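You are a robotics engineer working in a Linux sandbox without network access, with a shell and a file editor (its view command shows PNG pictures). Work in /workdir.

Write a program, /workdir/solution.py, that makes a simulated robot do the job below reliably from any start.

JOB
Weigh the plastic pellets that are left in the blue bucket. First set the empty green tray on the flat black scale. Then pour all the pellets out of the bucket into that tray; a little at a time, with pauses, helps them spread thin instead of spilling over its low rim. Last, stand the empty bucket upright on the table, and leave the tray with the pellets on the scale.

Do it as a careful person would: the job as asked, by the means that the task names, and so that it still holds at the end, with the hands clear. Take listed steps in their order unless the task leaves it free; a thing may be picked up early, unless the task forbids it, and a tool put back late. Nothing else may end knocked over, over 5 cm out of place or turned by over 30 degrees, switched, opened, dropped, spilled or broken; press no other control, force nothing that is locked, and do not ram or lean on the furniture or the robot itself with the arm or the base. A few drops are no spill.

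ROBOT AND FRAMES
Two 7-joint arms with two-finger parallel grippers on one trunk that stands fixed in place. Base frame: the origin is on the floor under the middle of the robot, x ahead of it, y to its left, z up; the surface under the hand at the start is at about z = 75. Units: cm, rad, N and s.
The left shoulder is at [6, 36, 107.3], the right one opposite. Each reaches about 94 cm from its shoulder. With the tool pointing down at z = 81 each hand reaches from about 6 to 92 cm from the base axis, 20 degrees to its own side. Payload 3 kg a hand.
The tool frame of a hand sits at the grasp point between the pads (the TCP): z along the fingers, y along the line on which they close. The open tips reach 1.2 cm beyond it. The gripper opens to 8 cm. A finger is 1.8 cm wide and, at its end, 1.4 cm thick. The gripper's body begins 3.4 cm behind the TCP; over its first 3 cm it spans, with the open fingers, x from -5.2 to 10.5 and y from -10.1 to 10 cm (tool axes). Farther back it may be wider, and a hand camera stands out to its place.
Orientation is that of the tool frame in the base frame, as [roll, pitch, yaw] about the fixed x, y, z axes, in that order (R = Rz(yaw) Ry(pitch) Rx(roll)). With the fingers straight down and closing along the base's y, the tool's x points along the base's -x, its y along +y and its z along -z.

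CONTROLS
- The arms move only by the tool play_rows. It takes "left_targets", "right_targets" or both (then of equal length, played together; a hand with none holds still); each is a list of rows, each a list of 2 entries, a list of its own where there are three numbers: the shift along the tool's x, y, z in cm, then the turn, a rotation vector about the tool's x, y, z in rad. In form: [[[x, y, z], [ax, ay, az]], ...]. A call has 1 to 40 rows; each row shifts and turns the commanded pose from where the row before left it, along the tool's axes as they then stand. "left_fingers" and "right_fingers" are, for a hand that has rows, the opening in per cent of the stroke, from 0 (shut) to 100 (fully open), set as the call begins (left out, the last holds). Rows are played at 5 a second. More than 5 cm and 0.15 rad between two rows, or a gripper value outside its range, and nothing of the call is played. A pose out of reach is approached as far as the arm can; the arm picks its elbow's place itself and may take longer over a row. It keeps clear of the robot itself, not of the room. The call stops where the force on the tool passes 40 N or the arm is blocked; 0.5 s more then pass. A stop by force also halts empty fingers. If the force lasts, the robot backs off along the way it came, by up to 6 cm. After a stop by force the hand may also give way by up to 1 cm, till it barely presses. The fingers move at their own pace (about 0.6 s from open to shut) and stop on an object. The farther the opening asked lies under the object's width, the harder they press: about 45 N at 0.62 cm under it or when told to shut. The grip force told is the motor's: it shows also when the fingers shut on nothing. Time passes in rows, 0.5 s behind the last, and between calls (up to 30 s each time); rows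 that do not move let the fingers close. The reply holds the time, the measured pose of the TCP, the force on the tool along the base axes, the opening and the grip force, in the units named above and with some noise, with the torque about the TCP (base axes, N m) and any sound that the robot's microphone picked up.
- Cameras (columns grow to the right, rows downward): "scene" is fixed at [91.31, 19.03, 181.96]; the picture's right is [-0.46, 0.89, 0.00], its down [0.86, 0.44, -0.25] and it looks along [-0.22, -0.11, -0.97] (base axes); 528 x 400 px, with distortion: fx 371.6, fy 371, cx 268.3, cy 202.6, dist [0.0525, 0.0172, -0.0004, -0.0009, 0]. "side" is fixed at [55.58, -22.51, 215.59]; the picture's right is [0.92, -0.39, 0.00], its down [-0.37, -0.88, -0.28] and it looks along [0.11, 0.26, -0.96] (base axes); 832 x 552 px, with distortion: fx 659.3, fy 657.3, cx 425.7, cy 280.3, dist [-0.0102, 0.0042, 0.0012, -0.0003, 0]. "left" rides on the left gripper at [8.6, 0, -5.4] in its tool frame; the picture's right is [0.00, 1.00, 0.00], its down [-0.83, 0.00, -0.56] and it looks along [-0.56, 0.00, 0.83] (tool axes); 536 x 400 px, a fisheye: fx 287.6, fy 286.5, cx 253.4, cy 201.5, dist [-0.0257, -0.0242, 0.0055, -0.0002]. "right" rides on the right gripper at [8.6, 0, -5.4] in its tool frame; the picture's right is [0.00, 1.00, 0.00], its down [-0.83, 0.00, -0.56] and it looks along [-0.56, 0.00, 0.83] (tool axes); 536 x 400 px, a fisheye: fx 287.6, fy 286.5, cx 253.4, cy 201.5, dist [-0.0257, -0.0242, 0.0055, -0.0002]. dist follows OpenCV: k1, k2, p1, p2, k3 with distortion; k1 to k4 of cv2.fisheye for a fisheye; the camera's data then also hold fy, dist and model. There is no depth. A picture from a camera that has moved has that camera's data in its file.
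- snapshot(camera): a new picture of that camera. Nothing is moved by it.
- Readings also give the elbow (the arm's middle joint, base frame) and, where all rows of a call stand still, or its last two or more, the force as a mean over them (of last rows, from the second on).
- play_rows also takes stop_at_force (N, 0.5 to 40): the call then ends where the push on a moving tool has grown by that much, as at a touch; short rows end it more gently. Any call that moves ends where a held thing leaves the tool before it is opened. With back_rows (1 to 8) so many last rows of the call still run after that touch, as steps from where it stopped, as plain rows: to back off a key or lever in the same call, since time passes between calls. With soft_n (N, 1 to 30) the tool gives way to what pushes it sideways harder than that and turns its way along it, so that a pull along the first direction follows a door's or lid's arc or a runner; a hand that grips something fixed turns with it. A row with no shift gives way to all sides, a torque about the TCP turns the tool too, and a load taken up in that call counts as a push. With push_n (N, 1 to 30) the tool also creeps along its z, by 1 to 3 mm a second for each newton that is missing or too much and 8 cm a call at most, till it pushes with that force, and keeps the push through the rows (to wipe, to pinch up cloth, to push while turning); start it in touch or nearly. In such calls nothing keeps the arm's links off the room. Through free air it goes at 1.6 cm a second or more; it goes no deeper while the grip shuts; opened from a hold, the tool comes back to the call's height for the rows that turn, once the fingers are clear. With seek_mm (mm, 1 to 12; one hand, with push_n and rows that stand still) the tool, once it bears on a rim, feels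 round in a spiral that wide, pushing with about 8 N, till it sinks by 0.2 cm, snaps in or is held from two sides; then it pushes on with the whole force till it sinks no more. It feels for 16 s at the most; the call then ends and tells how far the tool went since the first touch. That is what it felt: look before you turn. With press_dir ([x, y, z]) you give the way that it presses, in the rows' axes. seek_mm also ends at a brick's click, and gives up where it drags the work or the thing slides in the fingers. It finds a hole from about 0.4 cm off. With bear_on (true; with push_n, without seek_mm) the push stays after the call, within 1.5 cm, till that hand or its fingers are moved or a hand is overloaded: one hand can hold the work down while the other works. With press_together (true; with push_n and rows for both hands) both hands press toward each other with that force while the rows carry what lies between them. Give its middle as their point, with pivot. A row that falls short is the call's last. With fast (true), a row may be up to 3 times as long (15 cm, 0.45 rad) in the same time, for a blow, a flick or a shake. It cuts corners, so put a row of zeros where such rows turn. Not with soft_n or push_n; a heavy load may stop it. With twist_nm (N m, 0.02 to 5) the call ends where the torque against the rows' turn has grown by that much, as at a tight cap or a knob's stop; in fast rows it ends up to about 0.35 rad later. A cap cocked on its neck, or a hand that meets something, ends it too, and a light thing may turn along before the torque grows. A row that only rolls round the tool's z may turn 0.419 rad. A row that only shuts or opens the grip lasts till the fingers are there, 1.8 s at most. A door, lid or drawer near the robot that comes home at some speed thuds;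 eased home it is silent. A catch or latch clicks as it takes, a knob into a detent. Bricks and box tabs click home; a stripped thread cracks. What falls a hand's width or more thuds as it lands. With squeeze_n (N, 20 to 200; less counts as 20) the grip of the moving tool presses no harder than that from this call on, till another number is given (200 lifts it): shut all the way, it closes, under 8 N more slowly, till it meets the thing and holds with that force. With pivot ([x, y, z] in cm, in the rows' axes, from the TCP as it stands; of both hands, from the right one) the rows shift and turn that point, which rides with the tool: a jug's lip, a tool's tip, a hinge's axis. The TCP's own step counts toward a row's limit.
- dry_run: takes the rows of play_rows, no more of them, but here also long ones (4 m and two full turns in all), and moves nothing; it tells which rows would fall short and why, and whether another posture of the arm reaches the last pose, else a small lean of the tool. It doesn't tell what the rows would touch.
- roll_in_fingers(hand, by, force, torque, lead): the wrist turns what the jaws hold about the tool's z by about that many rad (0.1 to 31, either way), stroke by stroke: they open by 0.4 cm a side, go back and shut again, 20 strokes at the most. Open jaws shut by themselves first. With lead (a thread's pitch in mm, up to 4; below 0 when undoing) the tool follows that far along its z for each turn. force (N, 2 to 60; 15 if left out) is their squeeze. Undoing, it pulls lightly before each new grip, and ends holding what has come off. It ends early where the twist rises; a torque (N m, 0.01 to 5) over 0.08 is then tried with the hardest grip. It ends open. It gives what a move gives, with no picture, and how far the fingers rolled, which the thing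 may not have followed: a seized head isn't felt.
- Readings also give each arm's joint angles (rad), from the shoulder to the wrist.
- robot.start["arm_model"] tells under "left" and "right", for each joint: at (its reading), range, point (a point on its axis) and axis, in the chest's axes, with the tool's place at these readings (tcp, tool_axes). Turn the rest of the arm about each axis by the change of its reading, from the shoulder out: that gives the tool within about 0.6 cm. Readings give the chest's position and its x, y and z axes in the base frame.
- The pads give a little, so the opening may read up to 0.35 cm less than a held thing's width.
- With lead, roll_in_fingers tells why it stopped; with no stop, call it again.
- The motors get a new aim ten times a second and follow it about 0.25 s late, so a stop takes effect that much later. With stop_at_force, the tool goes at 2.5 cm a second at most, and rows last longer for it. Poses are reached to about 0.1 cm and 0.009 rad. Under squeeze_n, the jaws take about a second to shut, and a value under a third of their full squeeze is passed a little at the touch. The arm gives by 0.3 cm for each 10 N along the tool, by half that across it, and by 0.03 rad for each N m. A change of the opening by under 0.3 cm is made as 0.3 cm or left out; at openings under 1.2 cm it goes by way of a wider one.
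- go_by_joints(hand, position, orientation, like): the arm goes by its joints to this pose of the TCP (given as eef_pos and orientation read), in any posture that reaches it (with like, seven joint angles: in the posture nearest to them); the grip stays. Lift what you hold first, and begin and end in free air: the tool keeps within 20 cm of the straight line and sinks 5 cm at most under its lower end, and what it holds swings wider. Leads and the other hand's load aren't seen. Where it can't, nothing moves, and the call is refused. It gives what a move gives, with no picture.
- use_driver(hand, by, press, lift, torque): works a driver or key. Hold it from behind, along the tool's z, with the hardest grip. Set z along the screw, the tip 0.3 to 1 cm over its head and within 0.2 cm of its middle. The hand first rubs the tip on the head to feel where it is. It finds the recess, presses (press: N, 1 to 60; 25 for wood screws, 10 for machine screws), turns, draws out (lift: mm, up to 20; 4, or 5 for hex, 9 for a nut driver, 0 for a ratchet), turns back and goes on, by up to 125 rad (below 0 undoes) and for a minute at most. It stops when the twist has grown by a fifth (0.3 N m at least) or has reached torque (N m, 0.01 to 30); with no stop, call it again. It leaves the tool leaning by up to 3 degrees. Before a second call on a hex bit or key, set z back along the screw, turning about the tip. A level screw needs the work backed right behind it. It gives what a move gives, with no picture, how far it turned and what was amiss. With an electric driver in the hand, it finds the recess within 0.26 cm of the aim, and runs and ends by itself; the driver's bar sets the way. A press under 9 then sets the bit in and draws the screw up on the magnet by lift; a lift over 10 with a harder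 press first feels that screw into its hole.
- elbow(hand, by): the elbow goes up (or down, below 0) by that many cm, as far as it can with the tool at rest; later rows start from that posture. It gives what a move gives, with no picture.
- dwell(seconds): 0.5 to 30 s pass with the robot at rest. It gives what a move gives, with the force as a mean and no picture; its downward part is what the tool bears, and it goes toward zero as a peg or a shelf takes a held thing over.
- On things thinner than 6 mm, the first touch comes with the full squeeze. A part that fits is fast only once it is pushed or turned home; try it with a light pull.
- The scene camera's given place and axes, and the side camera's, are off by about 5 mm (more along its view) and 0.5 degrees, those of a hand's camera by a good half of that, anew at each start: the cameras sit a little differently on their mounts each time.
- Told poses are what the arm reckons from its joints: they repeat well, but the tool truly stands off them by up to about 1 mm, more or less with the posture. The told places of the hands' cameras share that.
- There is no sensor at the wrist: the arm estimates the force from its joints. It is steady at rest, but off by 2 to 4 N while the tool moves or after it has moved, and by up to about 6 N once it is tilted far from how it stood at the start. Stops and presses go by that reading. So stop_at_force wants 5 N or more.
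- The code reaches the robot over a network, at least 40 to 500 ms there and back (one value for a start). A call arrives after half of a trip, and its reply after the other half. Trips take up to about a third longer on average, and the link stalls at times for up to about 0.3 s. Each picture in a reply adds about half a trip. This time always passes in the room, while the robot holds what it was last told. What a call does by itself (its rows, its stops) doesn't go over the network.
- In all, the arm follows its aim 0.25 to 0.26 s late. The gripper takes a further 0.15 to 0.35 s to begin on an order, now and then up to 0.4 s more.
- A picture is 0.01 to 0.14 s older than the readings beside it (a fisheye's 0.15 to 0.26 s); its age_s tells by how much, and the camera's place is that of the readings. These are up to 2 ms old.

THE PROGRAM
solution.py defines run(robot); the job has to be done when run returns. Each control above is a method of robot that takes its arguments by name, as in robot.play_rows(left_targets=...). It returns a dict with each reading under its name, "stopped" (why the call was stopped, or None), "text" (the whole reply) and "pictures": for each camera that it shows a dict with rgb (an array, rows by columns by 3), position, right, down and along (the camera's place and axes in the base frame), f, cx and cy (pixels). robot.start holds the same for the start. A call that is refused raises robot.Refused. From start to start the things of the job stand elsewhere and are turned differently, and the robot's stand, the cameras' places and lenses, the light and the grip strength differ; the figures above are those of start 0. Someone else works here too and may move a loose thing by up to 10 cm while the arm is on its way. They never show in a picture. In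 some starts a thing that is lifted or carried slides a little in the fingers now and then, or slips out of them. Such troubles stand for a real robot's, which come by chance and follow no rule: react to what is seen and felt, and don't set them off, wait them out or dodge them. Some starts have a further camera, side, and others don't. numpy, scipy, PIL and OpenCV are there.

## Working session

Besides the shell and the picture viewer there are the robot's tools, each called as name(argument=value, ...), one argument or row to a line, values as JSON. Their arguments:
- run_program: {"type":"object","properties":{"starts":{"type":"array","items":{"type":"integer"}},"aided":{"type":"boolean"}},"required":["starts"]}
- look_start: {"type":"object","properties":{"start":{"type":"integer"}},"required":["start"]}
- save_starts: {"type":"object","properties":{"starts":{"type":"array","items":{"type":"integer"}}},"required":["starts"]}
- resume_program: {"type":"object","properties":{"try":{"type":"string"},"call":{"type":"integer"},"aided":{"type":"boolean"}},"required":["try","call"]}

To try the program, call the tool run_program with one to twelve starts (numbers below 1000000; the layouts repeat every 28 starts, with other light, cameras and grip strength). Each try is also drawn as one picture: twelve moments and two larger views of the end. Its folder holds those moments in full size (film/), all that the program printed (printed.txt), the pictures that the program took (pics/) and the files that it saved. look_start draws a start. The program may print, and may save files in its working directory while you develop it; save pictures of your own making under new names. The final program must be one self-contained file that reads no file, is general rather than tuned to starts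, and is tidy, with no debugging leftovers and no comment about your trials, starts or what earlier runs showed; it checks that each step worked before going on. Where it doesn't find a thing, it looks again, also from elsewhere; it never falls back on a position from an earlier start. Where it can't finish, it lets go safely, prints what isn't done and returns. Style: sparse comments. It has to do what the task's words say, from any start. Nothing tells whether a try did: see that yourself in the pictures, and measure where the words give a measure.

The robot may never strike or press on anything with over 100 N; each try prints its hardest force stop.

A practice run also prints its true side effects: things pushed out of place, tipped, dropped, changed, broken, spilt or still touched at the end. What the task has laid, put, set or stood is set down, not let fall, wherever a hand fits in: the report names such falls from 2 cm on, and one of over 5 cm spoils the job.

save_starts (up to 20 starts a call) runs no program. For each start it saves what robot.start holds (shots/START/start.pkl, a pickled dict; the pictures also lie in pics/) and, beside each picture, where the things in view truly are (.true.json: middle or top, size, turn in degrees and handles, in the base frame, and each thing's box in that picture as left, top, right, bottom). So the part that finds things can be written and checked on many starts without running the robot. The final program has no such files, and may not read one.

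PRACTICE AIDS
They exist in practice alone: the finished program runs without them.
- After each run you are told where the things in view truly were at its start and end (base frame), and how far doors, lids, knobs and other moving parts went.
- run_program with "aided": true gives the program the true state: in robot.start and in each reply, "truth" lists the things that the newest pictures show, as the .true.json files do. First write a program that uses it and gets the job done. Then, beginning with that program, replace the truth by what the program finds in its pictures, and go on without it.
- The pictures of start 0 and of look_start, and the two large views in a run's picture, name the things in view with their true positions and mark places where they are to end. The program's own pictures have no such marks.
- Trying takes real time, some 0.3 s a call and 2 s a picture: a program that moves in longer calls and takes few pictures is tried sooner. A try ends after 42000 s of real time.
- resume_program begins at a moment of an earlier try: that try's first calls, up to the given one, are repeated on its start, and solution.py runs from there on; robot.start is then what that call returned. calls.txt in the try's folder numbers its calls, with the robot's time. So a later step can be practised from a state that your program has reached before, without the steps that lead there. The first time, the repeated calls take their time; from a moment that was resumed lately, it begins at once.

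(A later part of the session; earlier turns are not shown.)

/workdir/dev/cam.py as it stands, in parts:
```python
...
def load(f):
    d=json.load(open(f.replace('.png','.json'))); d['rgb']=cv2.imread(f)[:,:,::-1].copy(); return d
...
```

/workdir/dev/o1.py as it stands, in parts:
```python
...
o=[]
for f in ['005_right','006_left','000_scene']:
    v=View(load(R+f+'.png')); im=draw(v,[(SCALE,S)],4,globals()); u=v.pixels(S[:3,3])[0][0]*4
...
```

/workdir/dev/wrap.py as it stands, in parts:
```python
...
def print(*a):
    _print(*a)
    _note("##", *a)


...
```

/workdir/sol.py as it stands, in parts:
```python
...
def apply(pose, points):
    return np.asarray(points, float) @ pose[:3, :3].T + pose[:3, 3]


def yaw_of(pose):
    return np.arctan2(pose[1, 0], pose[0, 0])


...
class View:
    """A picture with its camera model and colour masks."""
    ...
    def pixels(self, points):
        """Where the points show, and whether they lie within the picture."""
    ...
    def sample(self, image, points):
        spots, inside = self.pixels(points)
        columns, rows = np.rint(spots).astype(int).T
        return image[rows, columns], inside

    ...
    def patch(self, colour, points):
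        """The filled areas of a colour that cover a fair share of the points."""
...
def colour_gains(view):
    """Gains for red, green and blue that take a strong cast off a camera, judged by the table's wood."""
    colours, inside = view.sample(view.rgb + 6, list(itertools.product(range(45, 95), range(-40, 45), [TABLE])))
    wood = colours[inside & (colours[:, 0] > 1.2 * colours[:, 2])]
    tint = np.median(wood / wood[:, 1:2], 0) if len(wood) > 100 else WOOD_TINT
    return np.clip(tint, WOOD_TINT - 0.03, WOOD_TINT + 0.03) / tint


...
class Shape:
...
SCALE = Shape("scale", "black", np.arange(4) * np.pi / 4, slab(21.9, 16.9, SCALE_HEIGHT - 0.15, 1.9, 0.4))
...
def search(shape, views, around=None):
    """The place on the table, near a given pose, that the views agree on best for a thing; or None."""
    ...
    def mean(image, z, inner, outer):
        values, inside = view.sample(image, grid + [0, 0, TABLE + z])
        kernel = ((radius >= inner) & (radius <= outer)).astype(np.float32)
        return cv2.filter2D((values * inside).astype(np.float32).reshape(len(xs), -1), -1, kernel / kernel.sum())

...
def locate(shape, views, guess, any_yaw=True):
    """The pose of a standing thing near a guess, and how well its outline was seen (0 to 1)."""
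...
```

```bash
cd /workdir && cat src/c_arm.py src/d_rig.py
```

```text
# ---------------------------------------------------------------- arm model

class Arm:
    """Kinematics of one arm, for many postures at a time."""

    LINKS = 9  # the balls that cover the arm itself; the others cover the gripper

    def __init__(self, start, hand):
        model = start["arm_model"][hand]
        axes, origin = np.array(start["chest axes"]).T, np.array(start["chest position"])
        self.rest = np.array(model["at"])
        self.low, self.high = np.array(model["range"]).T
        self.points = np.array(model["point"] + [model["tcp"]]) @ axes.T + origin
        self.axes = np.array(model["axis"]) @ axes.T
        self.tool = axes @ np.array(model["tool_axes"]).T
        self.inward = -1 if hand == "left" else 1

    def forward(self, joints):
        turned = np.tile(np.eye(3), (len(joints), 1, 1))
        points, axes = [np.tile(self.points[0], (len(joints), 1))], []
        for i, axis in enumerate(self.axes):
            axes.append(turned @ axis)
            turned = turned @ Rotation.from_rotvec(np.outer(joints[:, i] - self.rest[i], axis)).as_matrix()
            points.append(points[-1] + turned @ (self.points[i + 1] - self.points[i]))
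        return turned @ self.tool, np.stack(points, 1), np.stack(axes, 1)

    def solve(self, joints, goals, rounds=5):
        """Joints near the given ones that reach the goals, and by how far they miss."""
        lever = 30.0
        for _ in range(rounds):
            tool, points, axes = self.forward(joints)
            twist = Rotation.from_matrix(goals[:, :3, :3] @ tool.transpose(0, 2, 1)).as_rotvec()
            error = np.hstack([goals[:, :3, 3] - points[:, 7], lever * twist])
            moves = np.concatenate([np.cross(axes, points[:, 7:] - points[:, :7]), lever * axes], 2)
            for _ in range(2):
                gram = moves.transpose(0, 2, 1) @ moves + np.eye(6)
                step = (moves @ np.linalg.solve(gram, error[..., None]))[..., 0]
                moves[(joints <= self.low) & (step < 0) | (joints >= self.high) & (step > 0)] = 0
            step /= np.maximum(1, np.abs(step).max(1, keepdims=True) / 0.3)
            joints = np.clip(joints + step, self.low, self.high)
        return joints, norm(error, axis=1)

    def slack(self, joints):
        """How far the joints are from their stops and the elbow from being stretched."""
        stops = np.minimum(joints - self.low, self.high - joints).min(1)
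        return np.minimum(stops, joints[:, 3] - 0.55)

    def balls(self, joints):
        """Centres and radii of balls that cover the arm from the elbow to the gripper's body."""
        tool, points, axes = self.forward(joints)
        shoulder, elbow, wrist, tcp = points[:, 1], points[:, 3], points[:, 4], points[:, 7]
        fore = axes[:, 4] * np.sign(np.sum(axes[:, 4] * (elbow - wrist), 1, keepdims=True))
        balls = [(shoulder, 12), (elbow, 8), (wrist + 30 * fore, 6.5), (wrist + 22 * fore, 6), (wrist, 5.5),
                 (wrist + 7 * self.inward * axes[:, 5], 6), (wrist + 7 * self.inward * axes[:, 5] + 12 * fore, 5)]
        for place, radius in [((0, 0, -24.2), 5.2), ((0, 0, -15), 5), ((0, 7.5, -7), 3), ((0, -7.5, -7), 3),
                              ((8.6, 0, -6), 2.5)]:
            balls.append((tcp + tool @ place, radius))
        return np.stack([centre for centre, _ in balls], 1), np.array([radius for _, radius in balls])

    def follow(self, joints, paths):
        """Joints along each path of tool poses, and its least slack (below 0: out of reach)."""
        paths = np.asarray(paths)
        joints = np.broadcast_to(joints, (len(paths), 7))
        trace, slack = [], np.full(len(paths), np.inf)
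        for goals in paths.transpose(1, 0, 2, 3):
            joints, miss = self.solve(joints, goals)
            slack = np.minimum(slack, np.where(miss > 0.3, -0.1 * miss, self.slack(joints)))
            trace.append(joints)
        return np.stack(trace, 1), slack


def bucket_gap(buckets, centres, radii):
    """Gap between balls (..., n, 3) and the bucket with its bail, at poses (..., 4, 4)."""
    local = (centres - buckets[..., None, :3, 3]) @ buckets[..., :3, :3]
    z = local[..., 2]
    radial = norm(local[..., :2], axis=-1) - np.interp(z, [0, 14, 22], [FOOT_RADIUS, 12, BAIL_RADIUS + 1])
    return (np.hypot(np.maximum(radial, 0), np.maximum(np.abs(z - 13.25) - 13.25, 0)) - radii).min(-1)


def scale_gap(scale, points):
    """Level distance of points from the scale."""
    return norm(np.maximum(np.abs(apply(inv(scale), points)[..., :2]) - SCALE.corners.max(0)[:2], 0), axis=-1)


class Rig:
    """Moves the hands to poses in the base frame and takes pictures."""

    def __init__(self, robot):
        self.robot, self.reading = robot, robot.start
        self.arms = {hand: Arm(robot.start, hand) for hand in ("left", "right")}
        self.aim = {hand: self.pose(hand) for hand in self.arms}
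        self.fixed = [name for name in robot.start["pictures"] if name not in self.arms]
        self.gains = {name: colour_gains(View(picture)) for name, picture in robot.start["pictures"].items()}
        self.views = {name: View(picture, self.gains[name]) for name, picture in robot.start["pictures"].items()}

    def pose(self, hand):
        pose = shift(*self.reading[hand + "_eef_pos"])
        pose[:3, :3] = Rotation.from_euler("xyz", self.reading[hand + "_orientation"]).as_matrix()
        return pose

    def joints(self, hand):
        return np.array(self.reading[hand + "_joint angles"])

    def width(self, hand):
        return self.reading[hand + "_gripper_width"]

    def is_open(self, hand):
        return self.width(hand) > 3.5

    def wait(self, seconds):
        """Rests; a hand with no load then stands at its true aim, which a force stop may have shifted."""
        self.reading, self.views = self.robot.dwell(seconds=seconds), {}
        self.aim.update({hand: self.pose(hand) for hand in self.arms if self.is_open(hand)})

    def look(self, *cameras):
        if not self.views:
            self.wait(0.5)
        for name in cameras:
            if name not in self.views:
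                self.views[name] = View(self.robot.snapshot(camera=name)["pictures"][name], self.gains[name])
        return [self.views[name] for name in cameras]

    def play(self, hand, poses, fingers=None, **options):
        """Plays one row for each pose and tells whether the hand got to the last."""
        rows = [[apply(inv(a), b[:3, 3]).tolist(), rotvec(a, b).tolist()]
                for a, b in zip([self.aim[hand], *poses], poses)]
        if fingers is not None:
            options[hand + "_fingers"] = fingers
        self.reading, self.views = self.robot.play_rows(**{hand + "_targets": rows}, **options), {}
        arrived = not self.reading["stopped"] and near(self.pose(hand), poses[-1], 0.8, 0.07)
        self.aim[hand] = poses[-1] if arrived else self.pose(hand)
        return arrived

    def move(self, hand, way, step=4.0, spin=0.13, **options):
        """Goes through the poses at an even pace (cm and rad a row), easing in and out."""
        way = [self.aim[hand], *way]
        marks = np.cumsum([0] + [max(np.divide(apart(a, b), (step, spin))) + 1e-6 for a, b in zip(way, way[1:])])
        stops = np.linspace(0, marks[-1], int(marks[-1] // 37) + 2)
        for begin, end in zip(stops, stops[1:]):
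            pace = np.convolve(np.ones(int(end - begin) + 1), np.ones(3))
            places = np.interp(begin + (end - begin) * np.cumsum(pace) / pace.sum(), marks, np.arange(len(way)))
            legs = np.minimum(places.astype(int), len(way) - 2)
            if not self.play(hand, [between(way[i], way[i + 1], at - i) for i, at in zip(legs, places)], **options):
                return False
        return True

    def fingers(self, hand, opening):
        for _ in range(3):  # a force stop halts the fingers
            if self.play(hand, [self.aim[hand]], fingers=opening):
                break
        self.wait(0.5)
        return self.width(hand)

    def rate(self, hand, paths, bucket=None, count=None):
        """A margin for each path, above 0 where it is in reach and clear; and the balls along it.

        Only the first count balls are kept off the bucket, for a hand that holds it.
        """
        trace, margin = self.arms[hand].follow(self.joints(hand), paths)
        centres, radii = self.arms[hand].balls(trace.reshape(-1, 7))
        centres = centres.reshape(*trace.shape[:2], -1, 3)
        links = slice(Arm.LINKS)
        margin = np.minimum(margin, 0.1 * ((centres[..., links, 2] - radii[links]).min((1, 2)) - TABLE - 1))
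        if bucket is not None:
            gaps = bucket_gap(np.asarray(bucket), centres[..., :count, :], radii[:count])
            margin = np.minimum(margin, 0.1 * (gaps.min(1) - 1))
        return margin, centres, radii

    def route(self, hand, goals, bucket):
        """A way through free air to the first of the goals that is well in reach, or None."""
        here, high = self.aim[hand], TABLE + BUCKET_HEIGHT + 7
        paths, costs = [], []
        for (rank, goal), long_way, over in itertools.product(enumerate(goals), (False, True), (False, True)):
            z = max(here[2, 3], goal[2, 3], over * high)
            first = at_height(here, z if over else max(here[2, 3], min(z, high)))
            paths.append([first, *swing(first, at_height(goal, z if over else goal[2, 3]), long_way, 14), goal])
            costs.append(0.1 * rank / len(goals) + 0.05 * long_way + 0.03 * over)
        margin, centres, radii = self.rate(hand, paths, bucket)
        other = self.arms[OTHER[hand]].balls(self.joints(OTHER[hand])[None])[0]
        gaps = (norm(centres[..., None, :] - other, axis=-1) - radii[:, None] - radii).min((1, 2, 3))
        margin = np.minimum(margin, 0.1 * (gaps - 3))
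        best = np.argmax(np.minimum(margin, 0.2) - costs - (margin < 0))
        return paths[best] if margin[best] > -0.05 else None

    def travel(self, hand, goals, bucket=None, fingers=None):
        """Takes a hand to one of the goals while both are empty, by way of their first postures if need be."""
        for _ in range(2):
            way = self.route(hand, goals, bucket)
            if way and self.move(hand, way, fingers=fingers):
                return
            self.unwind(hand)
            self.unwind(OTHER[hand])
        raise Trouble(f"the {hand} hand found no way to its goal")

    def unwind(self, hand):
        """Brings an empty hand back to its first posture, high over the table."""
        arm = self.arms[hand]
        self.move(hand, [at_height(self.aim[hand], max(self.aim[hand][2, 3], TABLE + BUCKET_HEIGHT + 14))])
        self.reading = self.robot.go_by_joints(hand=hand, position=[55, -34 * arm.inward, 120],
                                               orientation=[np.pi, 0, np.pi], like=arm.rest.tolist())
        self.aim[hand], self.views = self.pose(hand), {}
```

```bash
cd /workdir && cat src/e_job.py
```

```text
# ---------------------------------------------------------------- plans

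TRAY_ON_SCALE = shift(-1.8, 0, SCALE_HEIGHT)  # leaves the display and the tare button free
TRAY_TOP = TABLE + SCALE_HEIGHT + TRAY_HEIGHT
WALL_GRIP = shift(0, -12.85, 23.5) @ turn(x=7 * DEG) @ DOWN
POUR_GRIP = turn(z=-20 * DEG) @ shift(x=-1.25) @ WALL_GRIP  # the outer finger keeps the bail from swinging
LIP = np.array([0, 14.3, BUCKET_HEIGHT])
LEVEL_TILT, FLOW_TILTS, LAST_TILT = 86 * DEG, np.arange(100, 118.1, 1.5) * DEG, 137 * DEG
LIFT, LEAN = 3.0, 25 * DEG
OPEN = 75
EMPTY, WALL = 0.08, 0.66  # between these widths the fingers hold a plain wall
CAMERA = shift(8.7, 0, -5.4) @ turn(y=-0.596) @ turn(z=np.pi / 2)


def plan_tray(rig, tray, scale, bucket):
    """The way to a wall of the tray, the grip on it, and where the tray is to stand."""
    here = rig.aim["right"]
    for offsets, leans, quarters in (((0,), (0,), (0, 2)), ((0, -2.5, 2.5), (0, -8, 11, 20), range(4))):
        plans, paths, costs = [], [], []
        for wall, offset, flip, lean in itertools.product(range(4), offsets, (0, 1), leans):
            grip = (turn(z=wall * np.pi / 2) @ shift(offset, -(6.85, 8.8)[wall % 2], 2.0 + 0.03 * abs(lean))
                    @ turn(z=flip * np.pi) @ DOWN @ turn(y=lean * DEG))
            over = shift(z=9) @ tray @ grip
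            ways = [swing(here, over, long_way) for long_way in (False, True)]
            for quarter in quarters:
                goal = scale @ TRAY_ON_SCALE @ turn(z=quarter * np.pi / 2)
                rest = [tray @ grip, *swing(tray @ grip, goal @ grip, count=8), shift(z=9) @ goal @ grip]
                for long_way, way in enumerate(ways):
                    plans.append((way, grip, goal))
                    paths.append(way + rest)
                    costs.append(0.02 * (apart(here, over)[1] + apart(tray, goal)[1] + wall % 2 + long_way)
                                 + 0.004 * abs(offset) + 0.002 * abs(lean) + 0.15 * (quarter % 2))
        margin = rig.rate("right", paths, bucket)[0]
        best = np.argmax(np.minimum(margin, 0.45) - costs - (margin < 0))
        if margin[best] > 0.3:
            break
    if margin[best] < -0.04:
        raise Trouble("the tray can't be brought onto the scale")
    return plans[best]


def under_bail(grip):
    """The grip leant outward on the bail's side: the finger gets under the bail, the palm stays off the rim."""
    outward = np.sign(grip[:2, 1] @ grip[:2, 3])
    return shift(z=0.15) @ grip @ turn(x=outward * 20 * DEG) if grip[1, 3] < 0 else grip


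def leaning(grip, lean=LEAN):
    """The bucket lifted off its stand and leant away from the grip, so that it does not pry the fingers open."""
    edge = turn(z=np.arctan2(grip[0, 3], -grip[1, 3])) @ shift(y=FOOT_RADIUS)
    return shift(z=LIFT) @ edge @ turn(x=-lean) @ inv(edge)


def lifting_poses(bucket, stand, grip, long_way=False):
    """The bucket's way up from where it stands, and from there to hanging over its next stand."""
    lifted = bucket @ leaning(grip, np.interp(bucket[0, 3], [76, 83], [LEAN, 0]))  # leaning takes reach
    return swing(bucket, lifted, count=4), swing(lifted, stand @ leaning(grip), long_way)


def pouring_pose(tray, yaw, tilt, gap=1.5):
    """The bucket tilted with its lip over the tray, short of the middle by what the pellets fly."""
    ahead = np.interp(tilt / DEG, [86, 100, 120, 135], [3, -4, -4, -1.5])
    return shift(*tray[:2, 3], TRAY_TOP + gap) @ turn(z=yaw) @ shift(y=ahead) @ turn(x=-tilt) @ shift(*-LIP)


def carrying_poses(stand, tray, yaw, pull):
    """The bucket's way from its stand to lying level over the tray, bent toward the robot by pull."""
    begin, end = stand @ leaning(WALL_GRIP), pouring_pose(tray, yaw, LEVEL_TILT)
    poses = []
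    for share in np.linspace(0, 1, 13):
        bend = pull * np.sin(np.pi * share) * np.array([-0.9, 0.4, 0])
        lip = (1 - share) * apply(begin, LIP) + share * apply(end, LIP) + bend
        heading = (1 - share) * yaw_of(stand) + share * yaw
        tilt = (1 - share) * LEAN + share * LEVEL_TILT
        pose = shift(*lip) @ turn(z=heading) @ turn(x=-tilt) @ shift(*-LIP)
        poses.append(shift(z=TRAY_TOP + 6 - 2 * share - apply(pose, BUCKET.corners)[:, 2].min()) @ pose)
    return poses


def stands_near(bucket, scale):
    """Places for the bucket: where it is, and nearer the middle of the reach where the scale leaves room."""
    x, y = bucket[:2, 3]
    places = [(x, y)] + [(x + step * np.sign(66 - x), y + side * np.sign(35 - y))
                         for step in (4, 9, 14) if step < abs(66 - x) for side in (0, 5)]
    return [shift(*place, TABLE) for i, place in enumerate(places)
            if i == 0 or scale_gap(scale, [*place, TABLE]) > FOOT_RADIUS + 6]


def plan_pour(rig, bucket, tray, scale):
    """The way to the bucket, its next stand, the heading and bend of the pour, and the room it takes."""
    here, over = rig.aim["left"], bucket @ POUR_GRIP @ shift(z=-9.5)
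    ways = [swing(here, over, long_way) for long_way in (False, True)]
    plans, paths, buckets, costs = [], [], [], []
    for stand, yaw, pull in itertools.product(stands_near(bucket, scale), np.arange(-22.5, 61, 7.5) * DEG, (0, 8, 16)):
        poses = [stand, *carrying_poses(stand, tray, yaw, pull)]
        poses += [pouring_pose(tray, yaw, tilt) for tilt in (*FLOW_TILTS[::4], 128 * DEG, LAST_TILT)]
        sags = [6 * DEG * (tilt_of(pose) / LAST_TILT) ** 2 for pose in poses]
        held = [pose @ POUR_GRIP @ turn(x=sag) for pose, sag in zip(poses, sags)]
        for way, long_way in itertools.product(ways, (False, True)[:1 + (abs(yaw_of(bucket)) > 2)]):
            first = sum(lifting_poses(bucket, stand, POUR_GRIP, long_way), [bucket])
            plans.append((way, stand, long_way, yaw, pull))
            paths.append([*way, bucket @ under_bail(POUR_GRIP), *(first @ POUR_GRIP), *held])
            buckets.append([bucket] * (len(way) + 1) + first + poses)
            costs.append(0.01 * apart(bucket, stand)[0] + 0.003 * pull + 0.1 * abs(yaw))
    margin, centres, radii = rig.rate("left", paths, buckets, Arm.LINKS)
    late = rig.arms["left"].follow(rig.joints("left"), paths)[0][:, -len(held):]
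    late = rig.arms["left"].slack(late.reshape(-1, 7)).reshape(len(paths), -1).min(1)
    best = np.argmax(np.minimum(margin, 0.25) + np.minimum(late, 0.6) - costs - 9 * (margin < 0.03))
    if margin[best] < 0.03:
        return None
    return plans[best], (np.array(buckets[best]), centres[best], radii)


def plan_turn(rig, bucket, scale):
    """The way to some place on the rim, the grip there, and a stand from which the bucket can be poured."""
    here = rig.aim["left"]
    grips = [POUR_GRIP] + [turn(z=angle * DEG) @ WALL_GRIP for angle in (120, 140, 220, 240)]
    plans, paths, buckets, costs = [], [], [], []
    for (rank, grip), flip, long_way in itertools.product(enumerate(grips), (0, 1), (False, True)):
        grip = grip @ turn(z=flip * np.pi)
        way = swing(here, bucket @ grip @ shift(z=-9.5), long_way)
        for stand, share in itertools.product(stands_near(bucket, scale), (0, 0.3, 0.6)):
            stand = stand @ turn(z=share * yaw_of(bucket))
            poses = sum(lifting_poses(bucket, stand, grip), [bucket]) + [stand]
            plans.append((way, grip, stand))
            held = [pose @ grip for pose in poses]
            paths.append([*way, bucket @ under_bail(grip), *held, shift(z=9.5) @ held[-1]])
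            buckets.append([bucket] * (len(way) + 1) + poses + [stand])
            costs.append(0.1 * (rank > 0) + 0.1 * abs(yaw_of(stand)) + 0.004 * abs(stand[0, 3] - 58))
    margin = rig.rate("left", paths, buckets, Arm.LINKS)[0]
    best = np.argmax(np.minimum(margin, 0.3) - costs - (margin < 0))
    if margin[best] < 0 or near(bucket, plans[best][2], 3, 0.3):
        raise Trouble("the bucket can't be brought over the tray")
    return plans[best]


def watching_poses(tray, yaw, room):
    """Poses from which the right hand sees the pour from the side, clear of the room that it takes."""
    buckets, centres, radii = room
    body = np.array([(0, 0, -2), (0, 7, -6), (0, -7, -6), (7, 0, -6), (0, 0, -14), (0, 0, -24), (9, 0, -21)])
    target = pouring_pose(tray, yaw, FLOW_TILTS[0]) @ [0, 0, 20, 1]
    rated = []
    for distance, side, z in itertools.product((30, 36, 42, 48), (0, 15, 30, 45, 60), (92, 97, 104, 112, 120)):
        camera = (shift(*target[:2], z) @ turn(z=yaw + side * DEG) @ shift(x=-distance) @ turn(z=-side * DEG / 3)
                  @ turn(y=np.pi / 2 + np.arctan2(z - 90, distance)) @ turn(z=np.pi / 2))
        pose = camera @ inv(CAMERA)
        points = apply(pose, body)
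        gap = min(bucket_gap(buckets, points, 6).min(),
                  (norm(centres[..., None, :] - points, axis=-1) - radii[:, None]).min() - 9)
        if gap > 3 and points[:, 0].min() > 12:
            rated.append((abs(distance - 42) + 0.2 * side + abs(97 - z) / 3 - 2 * min(gap, 7), pose))
    return [pose for _, pose in sorted(rated, key=lambda item: item[0])] + [shift(35, -48, 112) @ turn(z=0.8) @ DOWN]


# ---------------------------------------------------------------- the job

class Job:
    def __init__(self, robot):
        self.rig = Rig(robot)
        self.poses = {}
        self.grip = self.first_grip = self.tray_look = None
        self.poured = False
        self.fallen = set()
        self.done = dict.fromkeys(["tray on the scale", "all pellets in the tray", "empty bucket stood up"], False)

    def update(self, shape, views):
        """Follows a thing from where it was, or else finds it anew; tells whether it was seen."""
        known = self.poses.get(shape)
        pose, seen = (None, 0) if known is None else locate(shape, views, known, any_yaw=False)
        if seen < 0.5 or not near(pose, known, 2.5, 0.2):
            guess = search(shape, views, known)
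            pose, seen = (None, 0) if guess is None else locate(shape, views, guess)
            if seen < 0.6:
                return False
        if shape is TRAY:
            z = TABLE + SCALE_HEIGHT * (scale_gap(self.poses[SCALE], pose[:3, 3]) == 0)
            if abs(z - pose[2, 3]) > 0.1:
                pose = locate(TRAY, views, at_height(pose, z), any_yaw=False)[0]
        if shape is SCALE and known is None:
            pose = display_ahead(pose, views)
        elif shape is SCALE and not near(pose, known, np.inf, np.pi / 2):
            pose = pose @ turn(z=np.pi)
        self.poses[shape] = pose
        return True

    def survey(self):
        """Finds all three things, moving the hands to other viewpoints where one is hidden."""
        rig, missing = self.rig, [SCALE, TRAY, BUCKET]
        for count, place in enumerate((None, (45, 42), (62, 18), (40, 18), (66, 40))):
            if place:
                for hand, side in (("right", -1), ("left", 1)):
                    rig.travel(hand, [shift(place[0], side * place[1], 120) @ DOWN], fingers=100)
            if count == 3:
                self.poses.pop(missing[0], None)
            views = rig.look("left", "right", *rig.fixed)
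            if missing[0] is SCALE and SCALE in self.poses and not scale_gone(self.poses[SCALE], views):
                missing.pop(0)
            while missing and self.update(missing[0], views):
                missing.pop(0)
            if not missing:
                return
        raise Trouble(f"the {missing[0].name} was not found")

    def view_from_above(self, shape, aside=(0, 0)):
        x, y = self.poses[shape][:2, 3] + aside
        if shape is BUCKET:
            hand = "left"
            places = [(12, 0, 127.5, 0), (12, 0, 124, 0.1), (18, 0, 123, 0.25), (24, 0, 122, 0.35)]
        else:
            hand, side = "right", np.interp(y, [-25, 0], [0, 6])
            places = [(12, side, 106, 0), (12, side + 6, 108, 0), (20, side, 106, 0.2),
                      (26, side + 6, 106, 0.35), (12, side, 120, 0)]
        goals = [shift(x - back, y - side, z) @ DOWN @ turn(y=-lean) @ shift(*-CAMERA[:3, 3])
                 for back, side, z, lean in places]
        if not any(near(self.rig.aim[hand], goal, 2.5, 0.05) for goal in goals):
            self.rig.travel(hand, goals, self.poses[BUCKET], fingers=100)
        return self.rig.look(hand)

    def inspect(self, shape):
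        """Measures a thing with a hand's camera from close above."""
        for aside in ((0, 0), (-3, 2), (2, -3)):
            before, views = self.poses[shape], self.view_from_above(shape, aside)
            if not self.update(shape, views):
                self.survey()
            elif near(before, self.poses[shape], 4, np.inf):
                if shape is BUCKET:
                    self.poses[shape] = locate(shape, views, self.poses[shape])[0]
                if shape is SCALE:
                    self.poses[shape] = display_ahead(self.poses[shape], views)
                return self.poses[shape]
        raise Trouble(f"the {shape.name} could not be measured")

    def confirm(self, hand, shape):
        """The pose of a thing that the hand hovers over, if it has stayed in place."""
        known = self.poses[shape]
        borders = borders_of(shape, known, self.rig.look(hand))
        if borders:
            slack = (1, 1, 0, 0, 0, 0.02 if shape is BUCKET else 0.1)
            pose, _, met = fit(shape, known, borders, slack, widths=(15, 5, 1.5))
            if coverage(shape, pose, borders, met) > 0.3 and near(pose, known, 2, 0.15):
                return pose
        raise Trouble(f"the {shape.name} is no longer where it was")

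    def still_there(self, hand, shape):
        known = self.poses[shape]
        own, *others = self.rig.look(hand, OTHER[hand], "scene")
        pose, seen = locate(shape, others, known, any_yaw=False)
        return mismatch(shape, known, own) < 0.015 and (seen < 0.6 or near(pose, known, 3.5, np.inf))

    def take(self, hand, shape, way, grip):
        """Grips a thing by its wall, looking again on the way down."""
        rig, back = self.rig, inv(self.poses[shape] @ grip) @ way[-1]
        if not rig.move(hand, way, fingers=OPEN):
            raise Trouble(f"the hand did not get to the {shape.name}")
        pose = self.poses[shape] = self.confirm(hand, shape)
        goal = pose @ grip
        if not rig.move(hand, [between(goal @ back, goal, 0.3), goal @ shift(z=-0.4)], step=1, stop_at_force=7):
            raise Trouble(f"the fingers met something at the {shape.name}")
        if not self.still_there(hand, shape):
            raise Trouble(f"the {shape.name} is no longer where it was")
        if shape is BUCKET:
            self.pass_bail(pose @ under_bail(grip))
        rig.move(hand, [goal], step=0.2, spin=0.08)
        if not EMPTY < rig.fingers(hand, 0) < WALL:
            raise Trouble(f"the fingers did not get the {shape.name}'s wall")
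        self.grip = self.first_grip = grip

    def pass_bail(self, entry):
        """Closes the fingers most of the way; the bail stops them if they are not deep enough."""
        for depth in (0, 0.3):
            self.rig.move("left", [entry @ shift(z=depth)], step=0.1, spin=0.06)
            if self.rig.fingers("left", 20) < 1.8:
                return
            self.rig.fingers("left", OPEN)
        raise Trouble("the bail is in the fingers' way")

    def held(self, hand):
        return self.rig.pose(hand) @ inv(self.grip)

    def carry(self, hand, shape, poses, **pace):
        """Takes a held thing through the poses, then measures its grip; tells whether both went well."""
        arrived = self.rig.move(hand, [pose @ self.grip for pose in poses], **pace)
        return self.see_grip(hand, shape) and arrived

    def see_grip(self, hand, shape):
        """Measures how the held thing sits in the fingers now; tells whether it was seen."""
        pose = self.held(hand)
        own = self.rig.look("right")
        if self.rig.width(hand) < EMPTY:
            self.poses[shape] = on_table(pose)
            self.fallen.add(shape)
            raise Trouble(f"the {shape.name} slipped out of the fingers")
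        if shape is TRAY:
            if np.mean(own[0].masks["green"] != self.tray_look) < 0.04:  # it has not slid
                return True
            self.tray_look = own[0].masks["green"]
            views, slack = own + self.rig.look("scene", "left"), [0.2, 0.2, 0.4, 0.05, 0.05, 0.01]
        else:
            views, slack = own + self.rig.look("scene"), [0.1, 0.05, 0.25, 0.06, 0.04, 0.005]
            if pose[2, 2] > 0.7 and self.rig.width(hand) < WALL:  # it hangs with its wall flat between the pads
                pose = pose @ self.grip @ turn(x=rotvec(self.first_grip, self.grip)[0]) @ inv(self.grip)
                slack[3] = 0
        borders = borders_of(shape, pose, views)
        if borders:
            pose, _, met = min((fit(shape, pose, borders, slack, self.grip[:3, 3], widths)
                                for widths in ((10, 3, 1.2), (1.2,))), key=lambda result: result[1])
            if coverage(shape, pose, borders, met) > 0.3:
                self.grip = inv(pose) @ self.rig.pose(hand)
                return True
        pose = self.held(hand)  # near its stand the bucket may be hidden from all but the holding hand's camera
        return shape is BUCKET and pose[2, 2] > 0.7 and mismatch(shape, pose, *self.rig.look(hand)) < 0.015

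    def set_down(self, hand, shape, goal, opening):
        """Lowers a held thing till it bears on what is under it, and lets it go."""
        rig, beyond = self.rig, 0.3 if self.grip is self.first_grip else 1.8
        rig.move(hand, [shift(z=z) @ goal @ self.grip for z in (0.8, -beyond)], step=0.3, spin=0.02, stop_at_force=8)
        self.poses[shape] = goal
        self.fallen.discard(shape)
        lowest = (goal @ self.first_grip)[2, 3] - 0.05  # keeps the palm off the rim as the fingers open
        if rig.aim[hand][2, 3] < lowest:
            rig.play(hand, [at_height(rig.aim[hand], lowest)])
        rig.fingers(hand, opening)
        rig.move(hand, [shift(z=9.5) @ rig.aim[hand]], step=2.5)

    def make_room(self):
        """Takes the left hand out of the right one's way, to where it sees the scale."""
        bucket, scale = self.poses[BUCKET][:2, 3], self.poses[SCALE][:2, 3]
        lookout = shift(min(bucket[0], scale[0], 70) - 4, max(bucket[1] - 7, scale[1] + 24), 121) @ DOWN
        self.rig.travel("left", [lookout], self.poses[BUCKET], fingers=100)

    def place_tray(self):
        rig = self.rig
        if scale_gap(self.poses[SCALE], self.poses[TRAY][:3, 3]) > 5:
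            self.inspect(SCALE)
        way, grip, goal = plan_tray(rig, self.inspect(TRAY), self.poses[SCALE], self.poses[BUCKET])
        self.take("right", TRAY, way, grip)
        self.tray_look = rig.look("right")[0].masks["green"]
        stand, z = self.poses[TRAY], goal[2, 3] + 2.4
        try:
            for place in (stand, goal):
                if self.grip[2, 3] > TRAY_HEIGHT - 0.5:
                    raise Trouble("the tray has slid down to its rim")
                if not self.carry("right", TRAY, swing(at_height(stand, z), at_height(place, z)), step=2, spin=0.1):
                    raise Trouble("the tray did not come along")
                if scale_gone(self.poses[SCALE], rig.look("left", "right", "scene")):
                    raise Trouble("the scale has been moved")
            stand = goal
        finally:
            if rig.width("right") > EMPTY:
                if norm(self.held("right")[:2, 3] - stand[:2, 3]) > 2:
                    self.carry("right", TRAY, swing(self.held("right"), at_height(stand, z - 1)), step=2, spin=0.1)
                self.set_down("right", TRAY, stand, 30)

    def tray_in_place(self):
        if TRAY in self.fallen or scale_gap(self.poses[SCALE], self.poses[TRAY][:3, 3]) > 0:
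            return False
        tray = self.inspect(TRAY)
        if scale_gone(self.poses[SCALE], self.rig.look("right")):
            raise Trouble("the scale has been moved")
        tray = inv(self.poses[SCALE] @ TRAY_ON_SCALE) @ tray
        return norm(tray[:3, 3]) < 2.7 and abs(wrap(4 * yaw_of(tray))) < 4 * 12 * DEG

    def move_bucket(self, poses, **pace):
        if not self.carry("left", BUCKET, poses, **pace):
            raise Trouble("the bucket did not come along")
        if self.held("left")[2, 2] > 0.4 and (self.rig.width("left") > WALL or self.grip[2, 3] > BUCKET_HEIGHT - 1):
            raise Trouble("the bucket has slid down to its rim")

    def lift_bucket(self, stand, long_way=False):
        up, across = lifting_poses(self.poses[BUCKET], stand, self.grip, long_way)
        self.move_bucket(up, step=1, spin=0.04)
        self.move_bucket(across, step=1.5, spin=0.08)

    def stand_bucket(self):
        """Rights the held bucket and stands it under where it hangs."""
        if self.rig.width("left") > EMPTY:
            pose = self.held("left")
            stand = on_table(pose @ inv(leaning(self.first_grip, tilt_of(pose))))
            self.carry("left", BUCKET, swing(pose, shift(z=LIFT) @ stand), step=1.2, spin=0.05)
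            self.set_down("left", BUCKET, stand, 90)

    def turn_bucket(self):
        lookouts = [shift(45, -25, 108) @ turn(z=angle) @ DOWN for angle in (1.2, 0.6, 0)]
        self.rig.travel("right", lookouts, self.poses[BUCKET])
        way, grip, stand = plan_turn(self.rig, self.poses[BUCKET], self.poses[SCALE])
        self.take("left", BUCKET, way, grip)
        try:
            self.lift_bucket(stand)
        finally:
            self.stand_bucket()

    def pour(self):
        rig = self.rig
        for _ in range(3):
            plan = plan_pour(rig, self.inspect(BUCKET), self.poses[TRAY], self.poses[SCALE])
            if plan:
                break
            self.turn_bucket()
        else:
            raise Trouble("the side opposite the spout is out of reach")
        (way, stand, long_way, yaw, pull), room = plan
        tray = self.poses[TRAY]
        over = carrying_poses(stand, tray, yaw, pull)
        rig.travel("right", watching_poses(tray, yaw, room), self.poses[BUCKET], fingers=100)
        self.take("left", BUCKET, way, POUR_GRIP)
        try:
            self.lift_bucket(stand, long_way)
        except Trouble:
            self.stand_bucket()
            raise
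        try:
            for part in (over[:2], over[2:5], over[5:9], over[9:]):
                self.watch_tray(tray)
                self.move_bucket(part, step=1.8, spin=0.05)
            self.tip_out(tray, yaw)
        finally:
            if rig.width("left") > EMPTY:
                self.bring_back(stand, over, tray, yaw)

    def watch_tray(self, tray):
        if self.update(TRAY, self.rig.look("right", "scene")) and not near(self.poses[TRAY], tray, 4, np.inf):
            raise Trouble("the tray has been moved")
        self.poses[TRAY] = tray

    def tilt_bucket(self, tray, yaw, tilt, gap, **pace):
        """Tilts the bucket over the tray, less far than asked where the arm has no room."""
        poses = [pouring_pose(tray, yaw, tilt - less * DEG, gap) for less in (0, 3, 6, 9, 12)]
        margin = self.rig.rate("left", [[pose @ self.grip] * 2 for pose in poses])[0]
        self.move_bucket([poses[np.argmax(np.minimum(margin, 0))]], **pace)

    def tip_out(self, tray, yaw):
        """Pours a little at a time, with pauses, and shakes the last pellets off the ledge in the spout."""
        for tilt, gap in ((93 * DEG, 3), (98 * DEG, 2)):
            self.watch_tray(tray)
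            self.tilt_bucket(tray, yaw, tilt, gap, step=0.8, spin=0.02)
        for tilt in FLOW_TILTS[::4 if self.poured else 1]:
            self.tilt_bucket(tray, yaw, tilt, 1.5, step=0.4, spin=0.008)
        for tilt in (127 * DEG, LAST_TILT):
            self.tilt_bucket(tray, yaw, tilt, 2, step=1, spin=0.025)
        for reach in (1.1, 1.6, 2.1):
            self.tilt_bucket(tray, yaw, LAST_TILT, 2, step=1, spin=0.025)
            stroke = apply(turn(z=yaw), [0, reach, 0])
            shake = [shift(*side * stroke) @ self.rig.aim["left"] for side in (1, -1) * 4 + (0, 0)]
            if not self.rig.play("left", shake):
                raise Trouble("the bucket was stopped over the tray")
            self.see_grip("left", BUCKET)
        self.poured = True

    def bring_back(self, stand, over, tray, yaw):
        """Takes the bucket back the way it came, in stages, as it settles anew in the fingers."""
        tilt = tilt_of(self.held("left"))
        poses = [pouring_pose(tray, yaw, less, 3) for less in np.arange(tilt - 4 * DEG, LEVEL_TILT, -8 * DEG)]
        poses += [pose for pose in over[:0:-1] if tilt_of(pose) <= tilt] + [over[0]]
        for part in np.array_split(poses, 1 + len(poses) // 5):
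            if not self.carry("left", BUCKET, part, step=2.2, spin=0.07):
                self.carry("left", BUCKET, [shift(z=4) @ self.held("left"), shift(z=4) @ part[-1]], step=1.5, spin=0.05)
        self.carry("left", BUCKET, [over[0], stand @ leaning(POUR_GRIP)], step=1.5, spin=0.05)
        self.stand_bucket()

    def bucket_empty(self):
        """Looks into the bucket once it has been poured from."""
        return self.poured and not pellets_in_bucket(self.inspect(BUCKET), *self.rig.look("left"))

    def let_go(self):
        """Opens both hands and lifts them clear."""
        rig = self.rig
        for hand, opening, clear in (("right", 50, TRAY_TOP + 8), ("left", 100, TABLE + BUCKET_HEIGHT + 7)):
            if not rig.is_open(hand):
                rig.fingers(hand, opening)
            if rig.aim[hand][2, 3] < clear - 1:
                rig.move(hand, [at_height(rig.aim[hand], clear)], step=2)

    def attempt(self):
        tray, pellets, bucket = self.done
        self.survey()
        self.make_room()
        self.done[tray] = self.tray_in_place()
        if not self.done[tray]:
            self.place_tray()
            if not self.tray_in_place():
                raise Trouble("the tray does not stand well on the scale")
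        self.done[tray] = True
        for _ in range(3):
            if self.bucket_empty() and BUCKET not in self.fallen:
                break
            self.pour()
        empty = self.bucket_empty()
        self.done[bucket] = True
        if not self.tray_in_place():
            raise Trouble("the tray no longer stands well on the scale")
        self.done[pellets] = empty and pellets_in_tray(self.poses[TRAY], self.rig.look("right")) > 0.05


def run(robot):
    job = Job(robot)
    for _ in range(10):
        try:
            job.attempt()
            break
        except (Trouble, robot.Refused) as trouble:
            print("Starting over:", trouble)
            job.let_go()
    undone = [step for step, done in job.done.items() if not done]
    print("Not done: " + "; ".join(undone) if undone else "Done.")
```

```bash
cd /workdir && mkdir -p keep && cp -r runs/071_start7017 keep/ && head -50 runs/071_start7017/calls.txt | cut -c1-200; cat seq.py; cat build.sh; ls; for d in runs/*/; do [ -d $d/pics ] && echo -n "$d "; done
```

```text
1 4.4 s play_rows
2 7.3 s play_rows
3 8.4 s dwell
4 8.4 s snapshot
5 11.0 s play_rows
6 12.1 s dwell
7 12.2 s snapshot
8 14.4 s play_rows
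9 15.5 s dwell
10 15.6 s snapshot
11 19.9 s play_rows
12 20.9 s dwell
13 21.0 s snapshot
14 21.2 s snapshot
15 21.3 s snapshot
16 22.8 s play_rows
17 24.2 s play_rows
18 25.3 s dwell
19 26.4 s dwell
20 26.5 s snapshot
21 28.1 s play_rows
22 29.2 s dwell
23 29.3 s snapshot
24 29.5 s snapshot
25 29.6 s snapshot
26 34.3 s play_rows
27 35.3 s play_rows
28 36.4 s dwell
29 38.2 s play_rows
30 39.2 s play_rows
31 40.3 s dwell
32 41.7 s play_rows
33 42.8 s dwell
34 42.9 s snapshot
35 43.0 s snapshot
36 43.2 s snapshot
37 43.3 s snapshot
38 44.8 s play_rows
39 47.5 s play_rows
40 48.6 s dwell
41 48.7 s snapshot
42 51.2 s play_rows
43 52.3 s dwell
44 52.4 s snapshot
45 54.5 s play_rows
46 55.6 s dwell
47 55.7 s snapshot
48 60.0 s play_rows
49 61.1 s dwell
50 61.2 s snapshot
import cv2,sys,glob,numpy as np
d=f'runs/{sys.argv[1]}/pics/';rows=[]
for row in sys.argv[2:]:
    im=[]
    for k in row.split(','):
        x=cv2.resize(cv2.imread(glob.glob(d+f'{int(k):03d}_*.png')[0]),(320,240),interpolation=cv2.INTER_AREA)
        cv2.putText(x,k,(3,14),0,.5,(0,255,255),1);im.append(x)
    rows.append(np.hstack(im))
w=max(r.shape[1] for r in rows)
cv2.imwrite('v/a.png',np.vstack([np.pad(r,((0,0),(0,w-r.shape[1]),(0,0))) for r in rows]))
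#!/bin/bash
cd /workdir; cat src/a_head.py src/b_see.py src/c_arm.py src/d_rig.py src/e_job.py > sol.py
if [ "$1" = final ]; then cp sol.py solution.py; else cat sol.py dev/wrap.py > solution.py; fi
python3 -c "import ast;ast.parse(open('solution.py').read())"
build.sh
crop.py
ct.py
dev
ed.py
ends.py
ends2.py
final_v1.py
final_v2.py
final_v3.py
final_v4.py
final_v5.py
final_v6.py
gr.sh
keep
mont.py
pics
pl.sh
runs
seq.py
shots
sm.py
sol.py
solution.py
src
src_v4
start0
summ.py
v
runs/071_start7012/ runs/071_start7013/ runs/071_start7014/ runs/071_start7015/ runs/071_start7016/ runs/071_start7017/ runs/071_start7018/ runs/071_start7019/ runs/071_start7020/ runs/071_start7021/ runs/071_start7022/ runs/071_start7023/ 
```

```bash
cd /workdir && cat > dev/dg7017.py <<'E'
import sys,json,cv2,numpy as np,glob
sys.path.insert(0,'/workdir')
from sol import *
d='keep/071_start7017/pics/'
def pic(n):
    p=glob.glob(d+n+'*.png')[0]; j=json.load(open(p[:-4]+'.json')); j['rgb']=cv2.imread(p)[...,::-1].copy(); return j
g={c:colour_gains(View(pic('000_'+c))) for c in ('left','right','scene','side')}
print(g)
v0=[View(pic('000_'+c),g[c]) for c in g]
p=locate(SCALE,v0,search(SCALE,v0))[0]
print(p[:3,3],yaw_of(p))
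p,s=locate(SCALE,[View(pic('005_right'),g['right'])],p,False); print(p[:3,3],yaw_of(p),s)
ims=[]
for n in ('028_left','027_right','029_scene'):
    view=View(pic(n),g[n[4:]])
    steps=np.linspace(-1,1,14)
    length, width = SCALE.corners.max(0)[:2] - 0.8 - 0.018 * norm(view.eye - p[:3, 3])
    top = apply(p, [(x * length, y * width, 1.2) for x in steps for y in steps])
    bare, inside = view.sample(view.wood & (view.patch("green", top) == 0) & (view.patch("blue", top) == 0), top)
    col=view.sample(view.rgb,top)[0]
    print(n,np.mean(bare&inside),inside.mean(),np.median(view.rgb[view.wood],0),col[bare&inside][::3].round())
    im=cv2.resize(view.rgb[...,::-1].astype(np.uint8),None,fx=1,fy=1).copy()
    for (x,y),b,i in zip(view.pixels(top)[0],bare,inside):
        if i: cv2.circle(im,(int(x),int(y)),1,(0,0,255) if b else (255,255,0),-1)
    ims.append(im)
cv2.imwrite('v/a.png',np.hstack(ims))
E
python3 dev/dg7017.py
```

```text
{'left': array([1.03609463, 1.        , 0.98614507]), 'right': array([1., 1., 1.]), 'scene': array([1., 1., 1.]), 'side': array([1., 1., 1.])}
[68.77184019  8.69550547 75.        ] 1.5732921264274335
[68.56061757  8.29891622 75.        ] 1.572771309253688 1.0
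028_left 0.0 1.0 [172.57614 146.28125 105.10564] []
027_right 0.07142857142857142 0.42857142857142855 [142.54102  115.290764  81.39488 ] [[99. 83. 65.]
 [48. 39. 28.]
 [43. 36. 25.]
 [40. 34. 25.]
 [41. 35. 24.]]
029_scene 0.0 1.0 [175.83646 147.70056 105.04101] []
```

View /workdir/v/a.png

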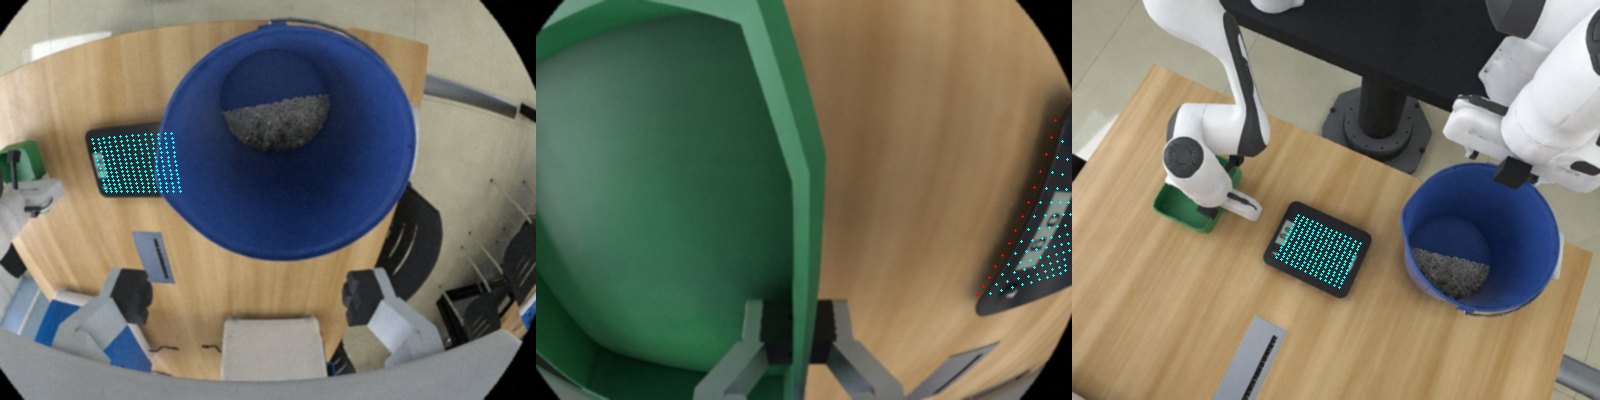

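save_starts(
  starts=[7017],
)

```text
shots/7017: start.pkl, pics/000_scene.true.json, pics/000_right.true.json, pics/000_left.true.json, pics/000_side.true.json
```

```bash
cd /workdir && python3 - <<'E'
import json,glob,cv2
for f in glob.glob('shots/7017/pics/*scene*.true.json'): print(open(f).read()[:1500])
print(open('keep/071_start7017/pics/027_right.json').read())
print(open('keep/071_start7017/pics/005_right.json').read())
im=cv2.imread('v/a.png')[80:340,940:1072]
cv2.imwrite('v/b.png',cv2.resize(im,None,fx=3,fy=3,interpolation=cv2.INTER_CUBIC))
E
ls dev; cat dev/wrap.py | head -70
```

```text
{"time_s": 0.0, "things": [{"name": "finished parts tray", "centre": [68.0, -23.0, 77.0], "size": [17.9, 14.0, 4.0], "yaw": 0.0, "tilt": 0, "foot_top_z": [75.0, 79.0], "box": [86, 151, 173, 237]}, {"name": "pellet scale", "centre": [68.2, 8.2, 75.9], "size": [17.0, 22.0, 1.8], "yaw": 0.0, "tilt": 0, "foot_top_z": [75.0, 76.8], "box": [191, 201, 300, 299]}, {"name": "bucket", "centre": [56.6, 37.1, 88.2], "size": [28.0, 27.6, 26.5], "yaw": -170.0, "tilt": 0, "foot_top_z": [75.0, 101.5], "box": [329, 165, 488, 314]}, {"name": "aisle row first table top", "top": [139.0, 7.0, 75.0], "size": [190.0, 116.0], "yaw": 0.0}, {"name": "bucket handle", "centre": [54.2, 50.2, 98.8], "handles": [[54.0, 51.4, 98.7]], "moves": "turns", "axis": [-0.98, -0.18, 0.0], "pivot": [56.6, 37.1, 99.5], "now": 93.0, "shut_open": [93.0, -93.0], "box": [391, 232, 493, 318]}]}
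{"position": [59.9, -15.96, 86.55], "right": [-0.0081, 1.0, 0.0005], "down": [0.8257, 0.0064, 0.5641], "along": [0.5641, 0.0049, -0.8257], "f": 287.6, "cx": 253.4, "cy": 201.5, "fy": 286.5, "dist": [-0.0257, -0.0242, 0.0055, -0.0002], "model": "fisheye", "age_s": 0.218}
{"position": [57.02, 2.62, 106.0], "right": [0.001, 1.0, 0.0023], "down": [0.8262, -0.0022, 0.5635], "along": [0.5635, 0.0013, -0.8262], "f": 287.6, "cx": 253.4, "cy": 201.5, "fy": 286.5, "dist": [-0.0257, -0.0242, 0.0055, -0.0002], "model": "fisheye", "age_s": 0.224}
base.py
c1.py
c2.py
c3.py
c4.py
cam.py
common.py
dg7017.py
draw.py
e1.py
e2.py
e3.py
e4.py
g1.py
g2.py
g3.py
gaps.py
h1.py
h2.py
h3.py
h4.py
h5.py
h6.py
h7.py
h8.py
h9.py
inj1.py
k1.py
k2.py
o1.py
o2.py
o3.py
p1.py
p2.py
p3.py
p4.py
p5.py
rec.py
t_grip.py
t_head.py
t_own.py
t_own2.py
t_read.py
t_read2.py
t_shallow.py
t_stat.py
t_stat2.py
t_stat3.py
w1.py
w2.py
w3.py
wrap.py


# ---- development wrapper
import pickle as _pickle
import time as _time
_run = run
_T = {}
_NAMES = {"tray": ("finished parts tray", 0, 2.0), "scale": ("pellet scale", -90, 0.9), "bucket": ("bucket", 0, 13.22)}
_print = print


def _note(*a):
    with open("notes.txt", "a") as f:
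        _print(*a, file=f)


def print(*a):
    _print(*a)
    _note("##", *a)


class _Proxy:
    def __init__(self, robot):
        self._r, self.start, self.Refused, self.n, self.t = robot, robot.start, robot.Refused, 0, 0
        self._see(robot.start)
        if len(robot.start.get("pictures") or {}) < 3:
            self.start = dict(robot.start, pictures={c: self.snapshot(camera=c)["pictures"][c] for c in ("left", "right", "scene")})

    def _see(self, rep):
        for t in rep.get("truth") or []:
            _T[t["name"]] = t

    def __getattr__(self, name):
        def call(**kw):
            rep = getattr(self._r, name)(**kw)
            self.n += 1
            self.t = rep.get("time", self.t)
            self._see(rep)
            with open("log.txt", "a") as f:
                h = "left" if "left_targets" in kw else "right" if "right_targets" in kw else None
                _print(self.n, name, {k: (len(v) if k.endswith("targets") else v) for k, v in kw.items()}, self.t,
                       *([rep[h + k] for k in ("_eef_pos", "_wrist_force", "_torque", "_gripper_width", "_grip_force", "_joint angles")] if h else []), file=f)
            if name not in ("snapshot", "dry_run"):
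                for l in rep["text"].split("\n"):
                    if not l.startswith(("time", "left_", "right_", "chest", "left joints allow", "right joints allow", "stops so far")):
                        (_note if "as was asked" in l else print)(f"  !![{self.n}] {l[:110]}")
            return rep
        return call


def _cmp(shape, pose):
    name, dy, h = _NAMES[shape.name]
    c = apply(pose, [0, 0, h])
    s = f"{shape.name} {np.round(c, 1)} yaw {yaw_of(pose) / DEG:.0f} tilt {np.arccos(np.clip(pose[2, 2], -1, 1)) / DEG:.1f}"
    if name in _T:
        t = _T[name]
        k = 2 if shape is TRAY else 1
        s += f" ERR {np.round(c - t['centre'], 1)} {wrap(k * (yaw_of(pose) - (t['yaw'] + dy) * DEG)) / k / DEG:.0f} tilt {t['tilt']}"
    return s


def run(robot):
    P = _Proxy(robot)
    G = globals()

    def hook(owner, name, show):
        old = owner[name] if isinstance(owner, dict) else getattr(owner, name)

        def new(*a, **k):
            t0 = _time.process_time()
```

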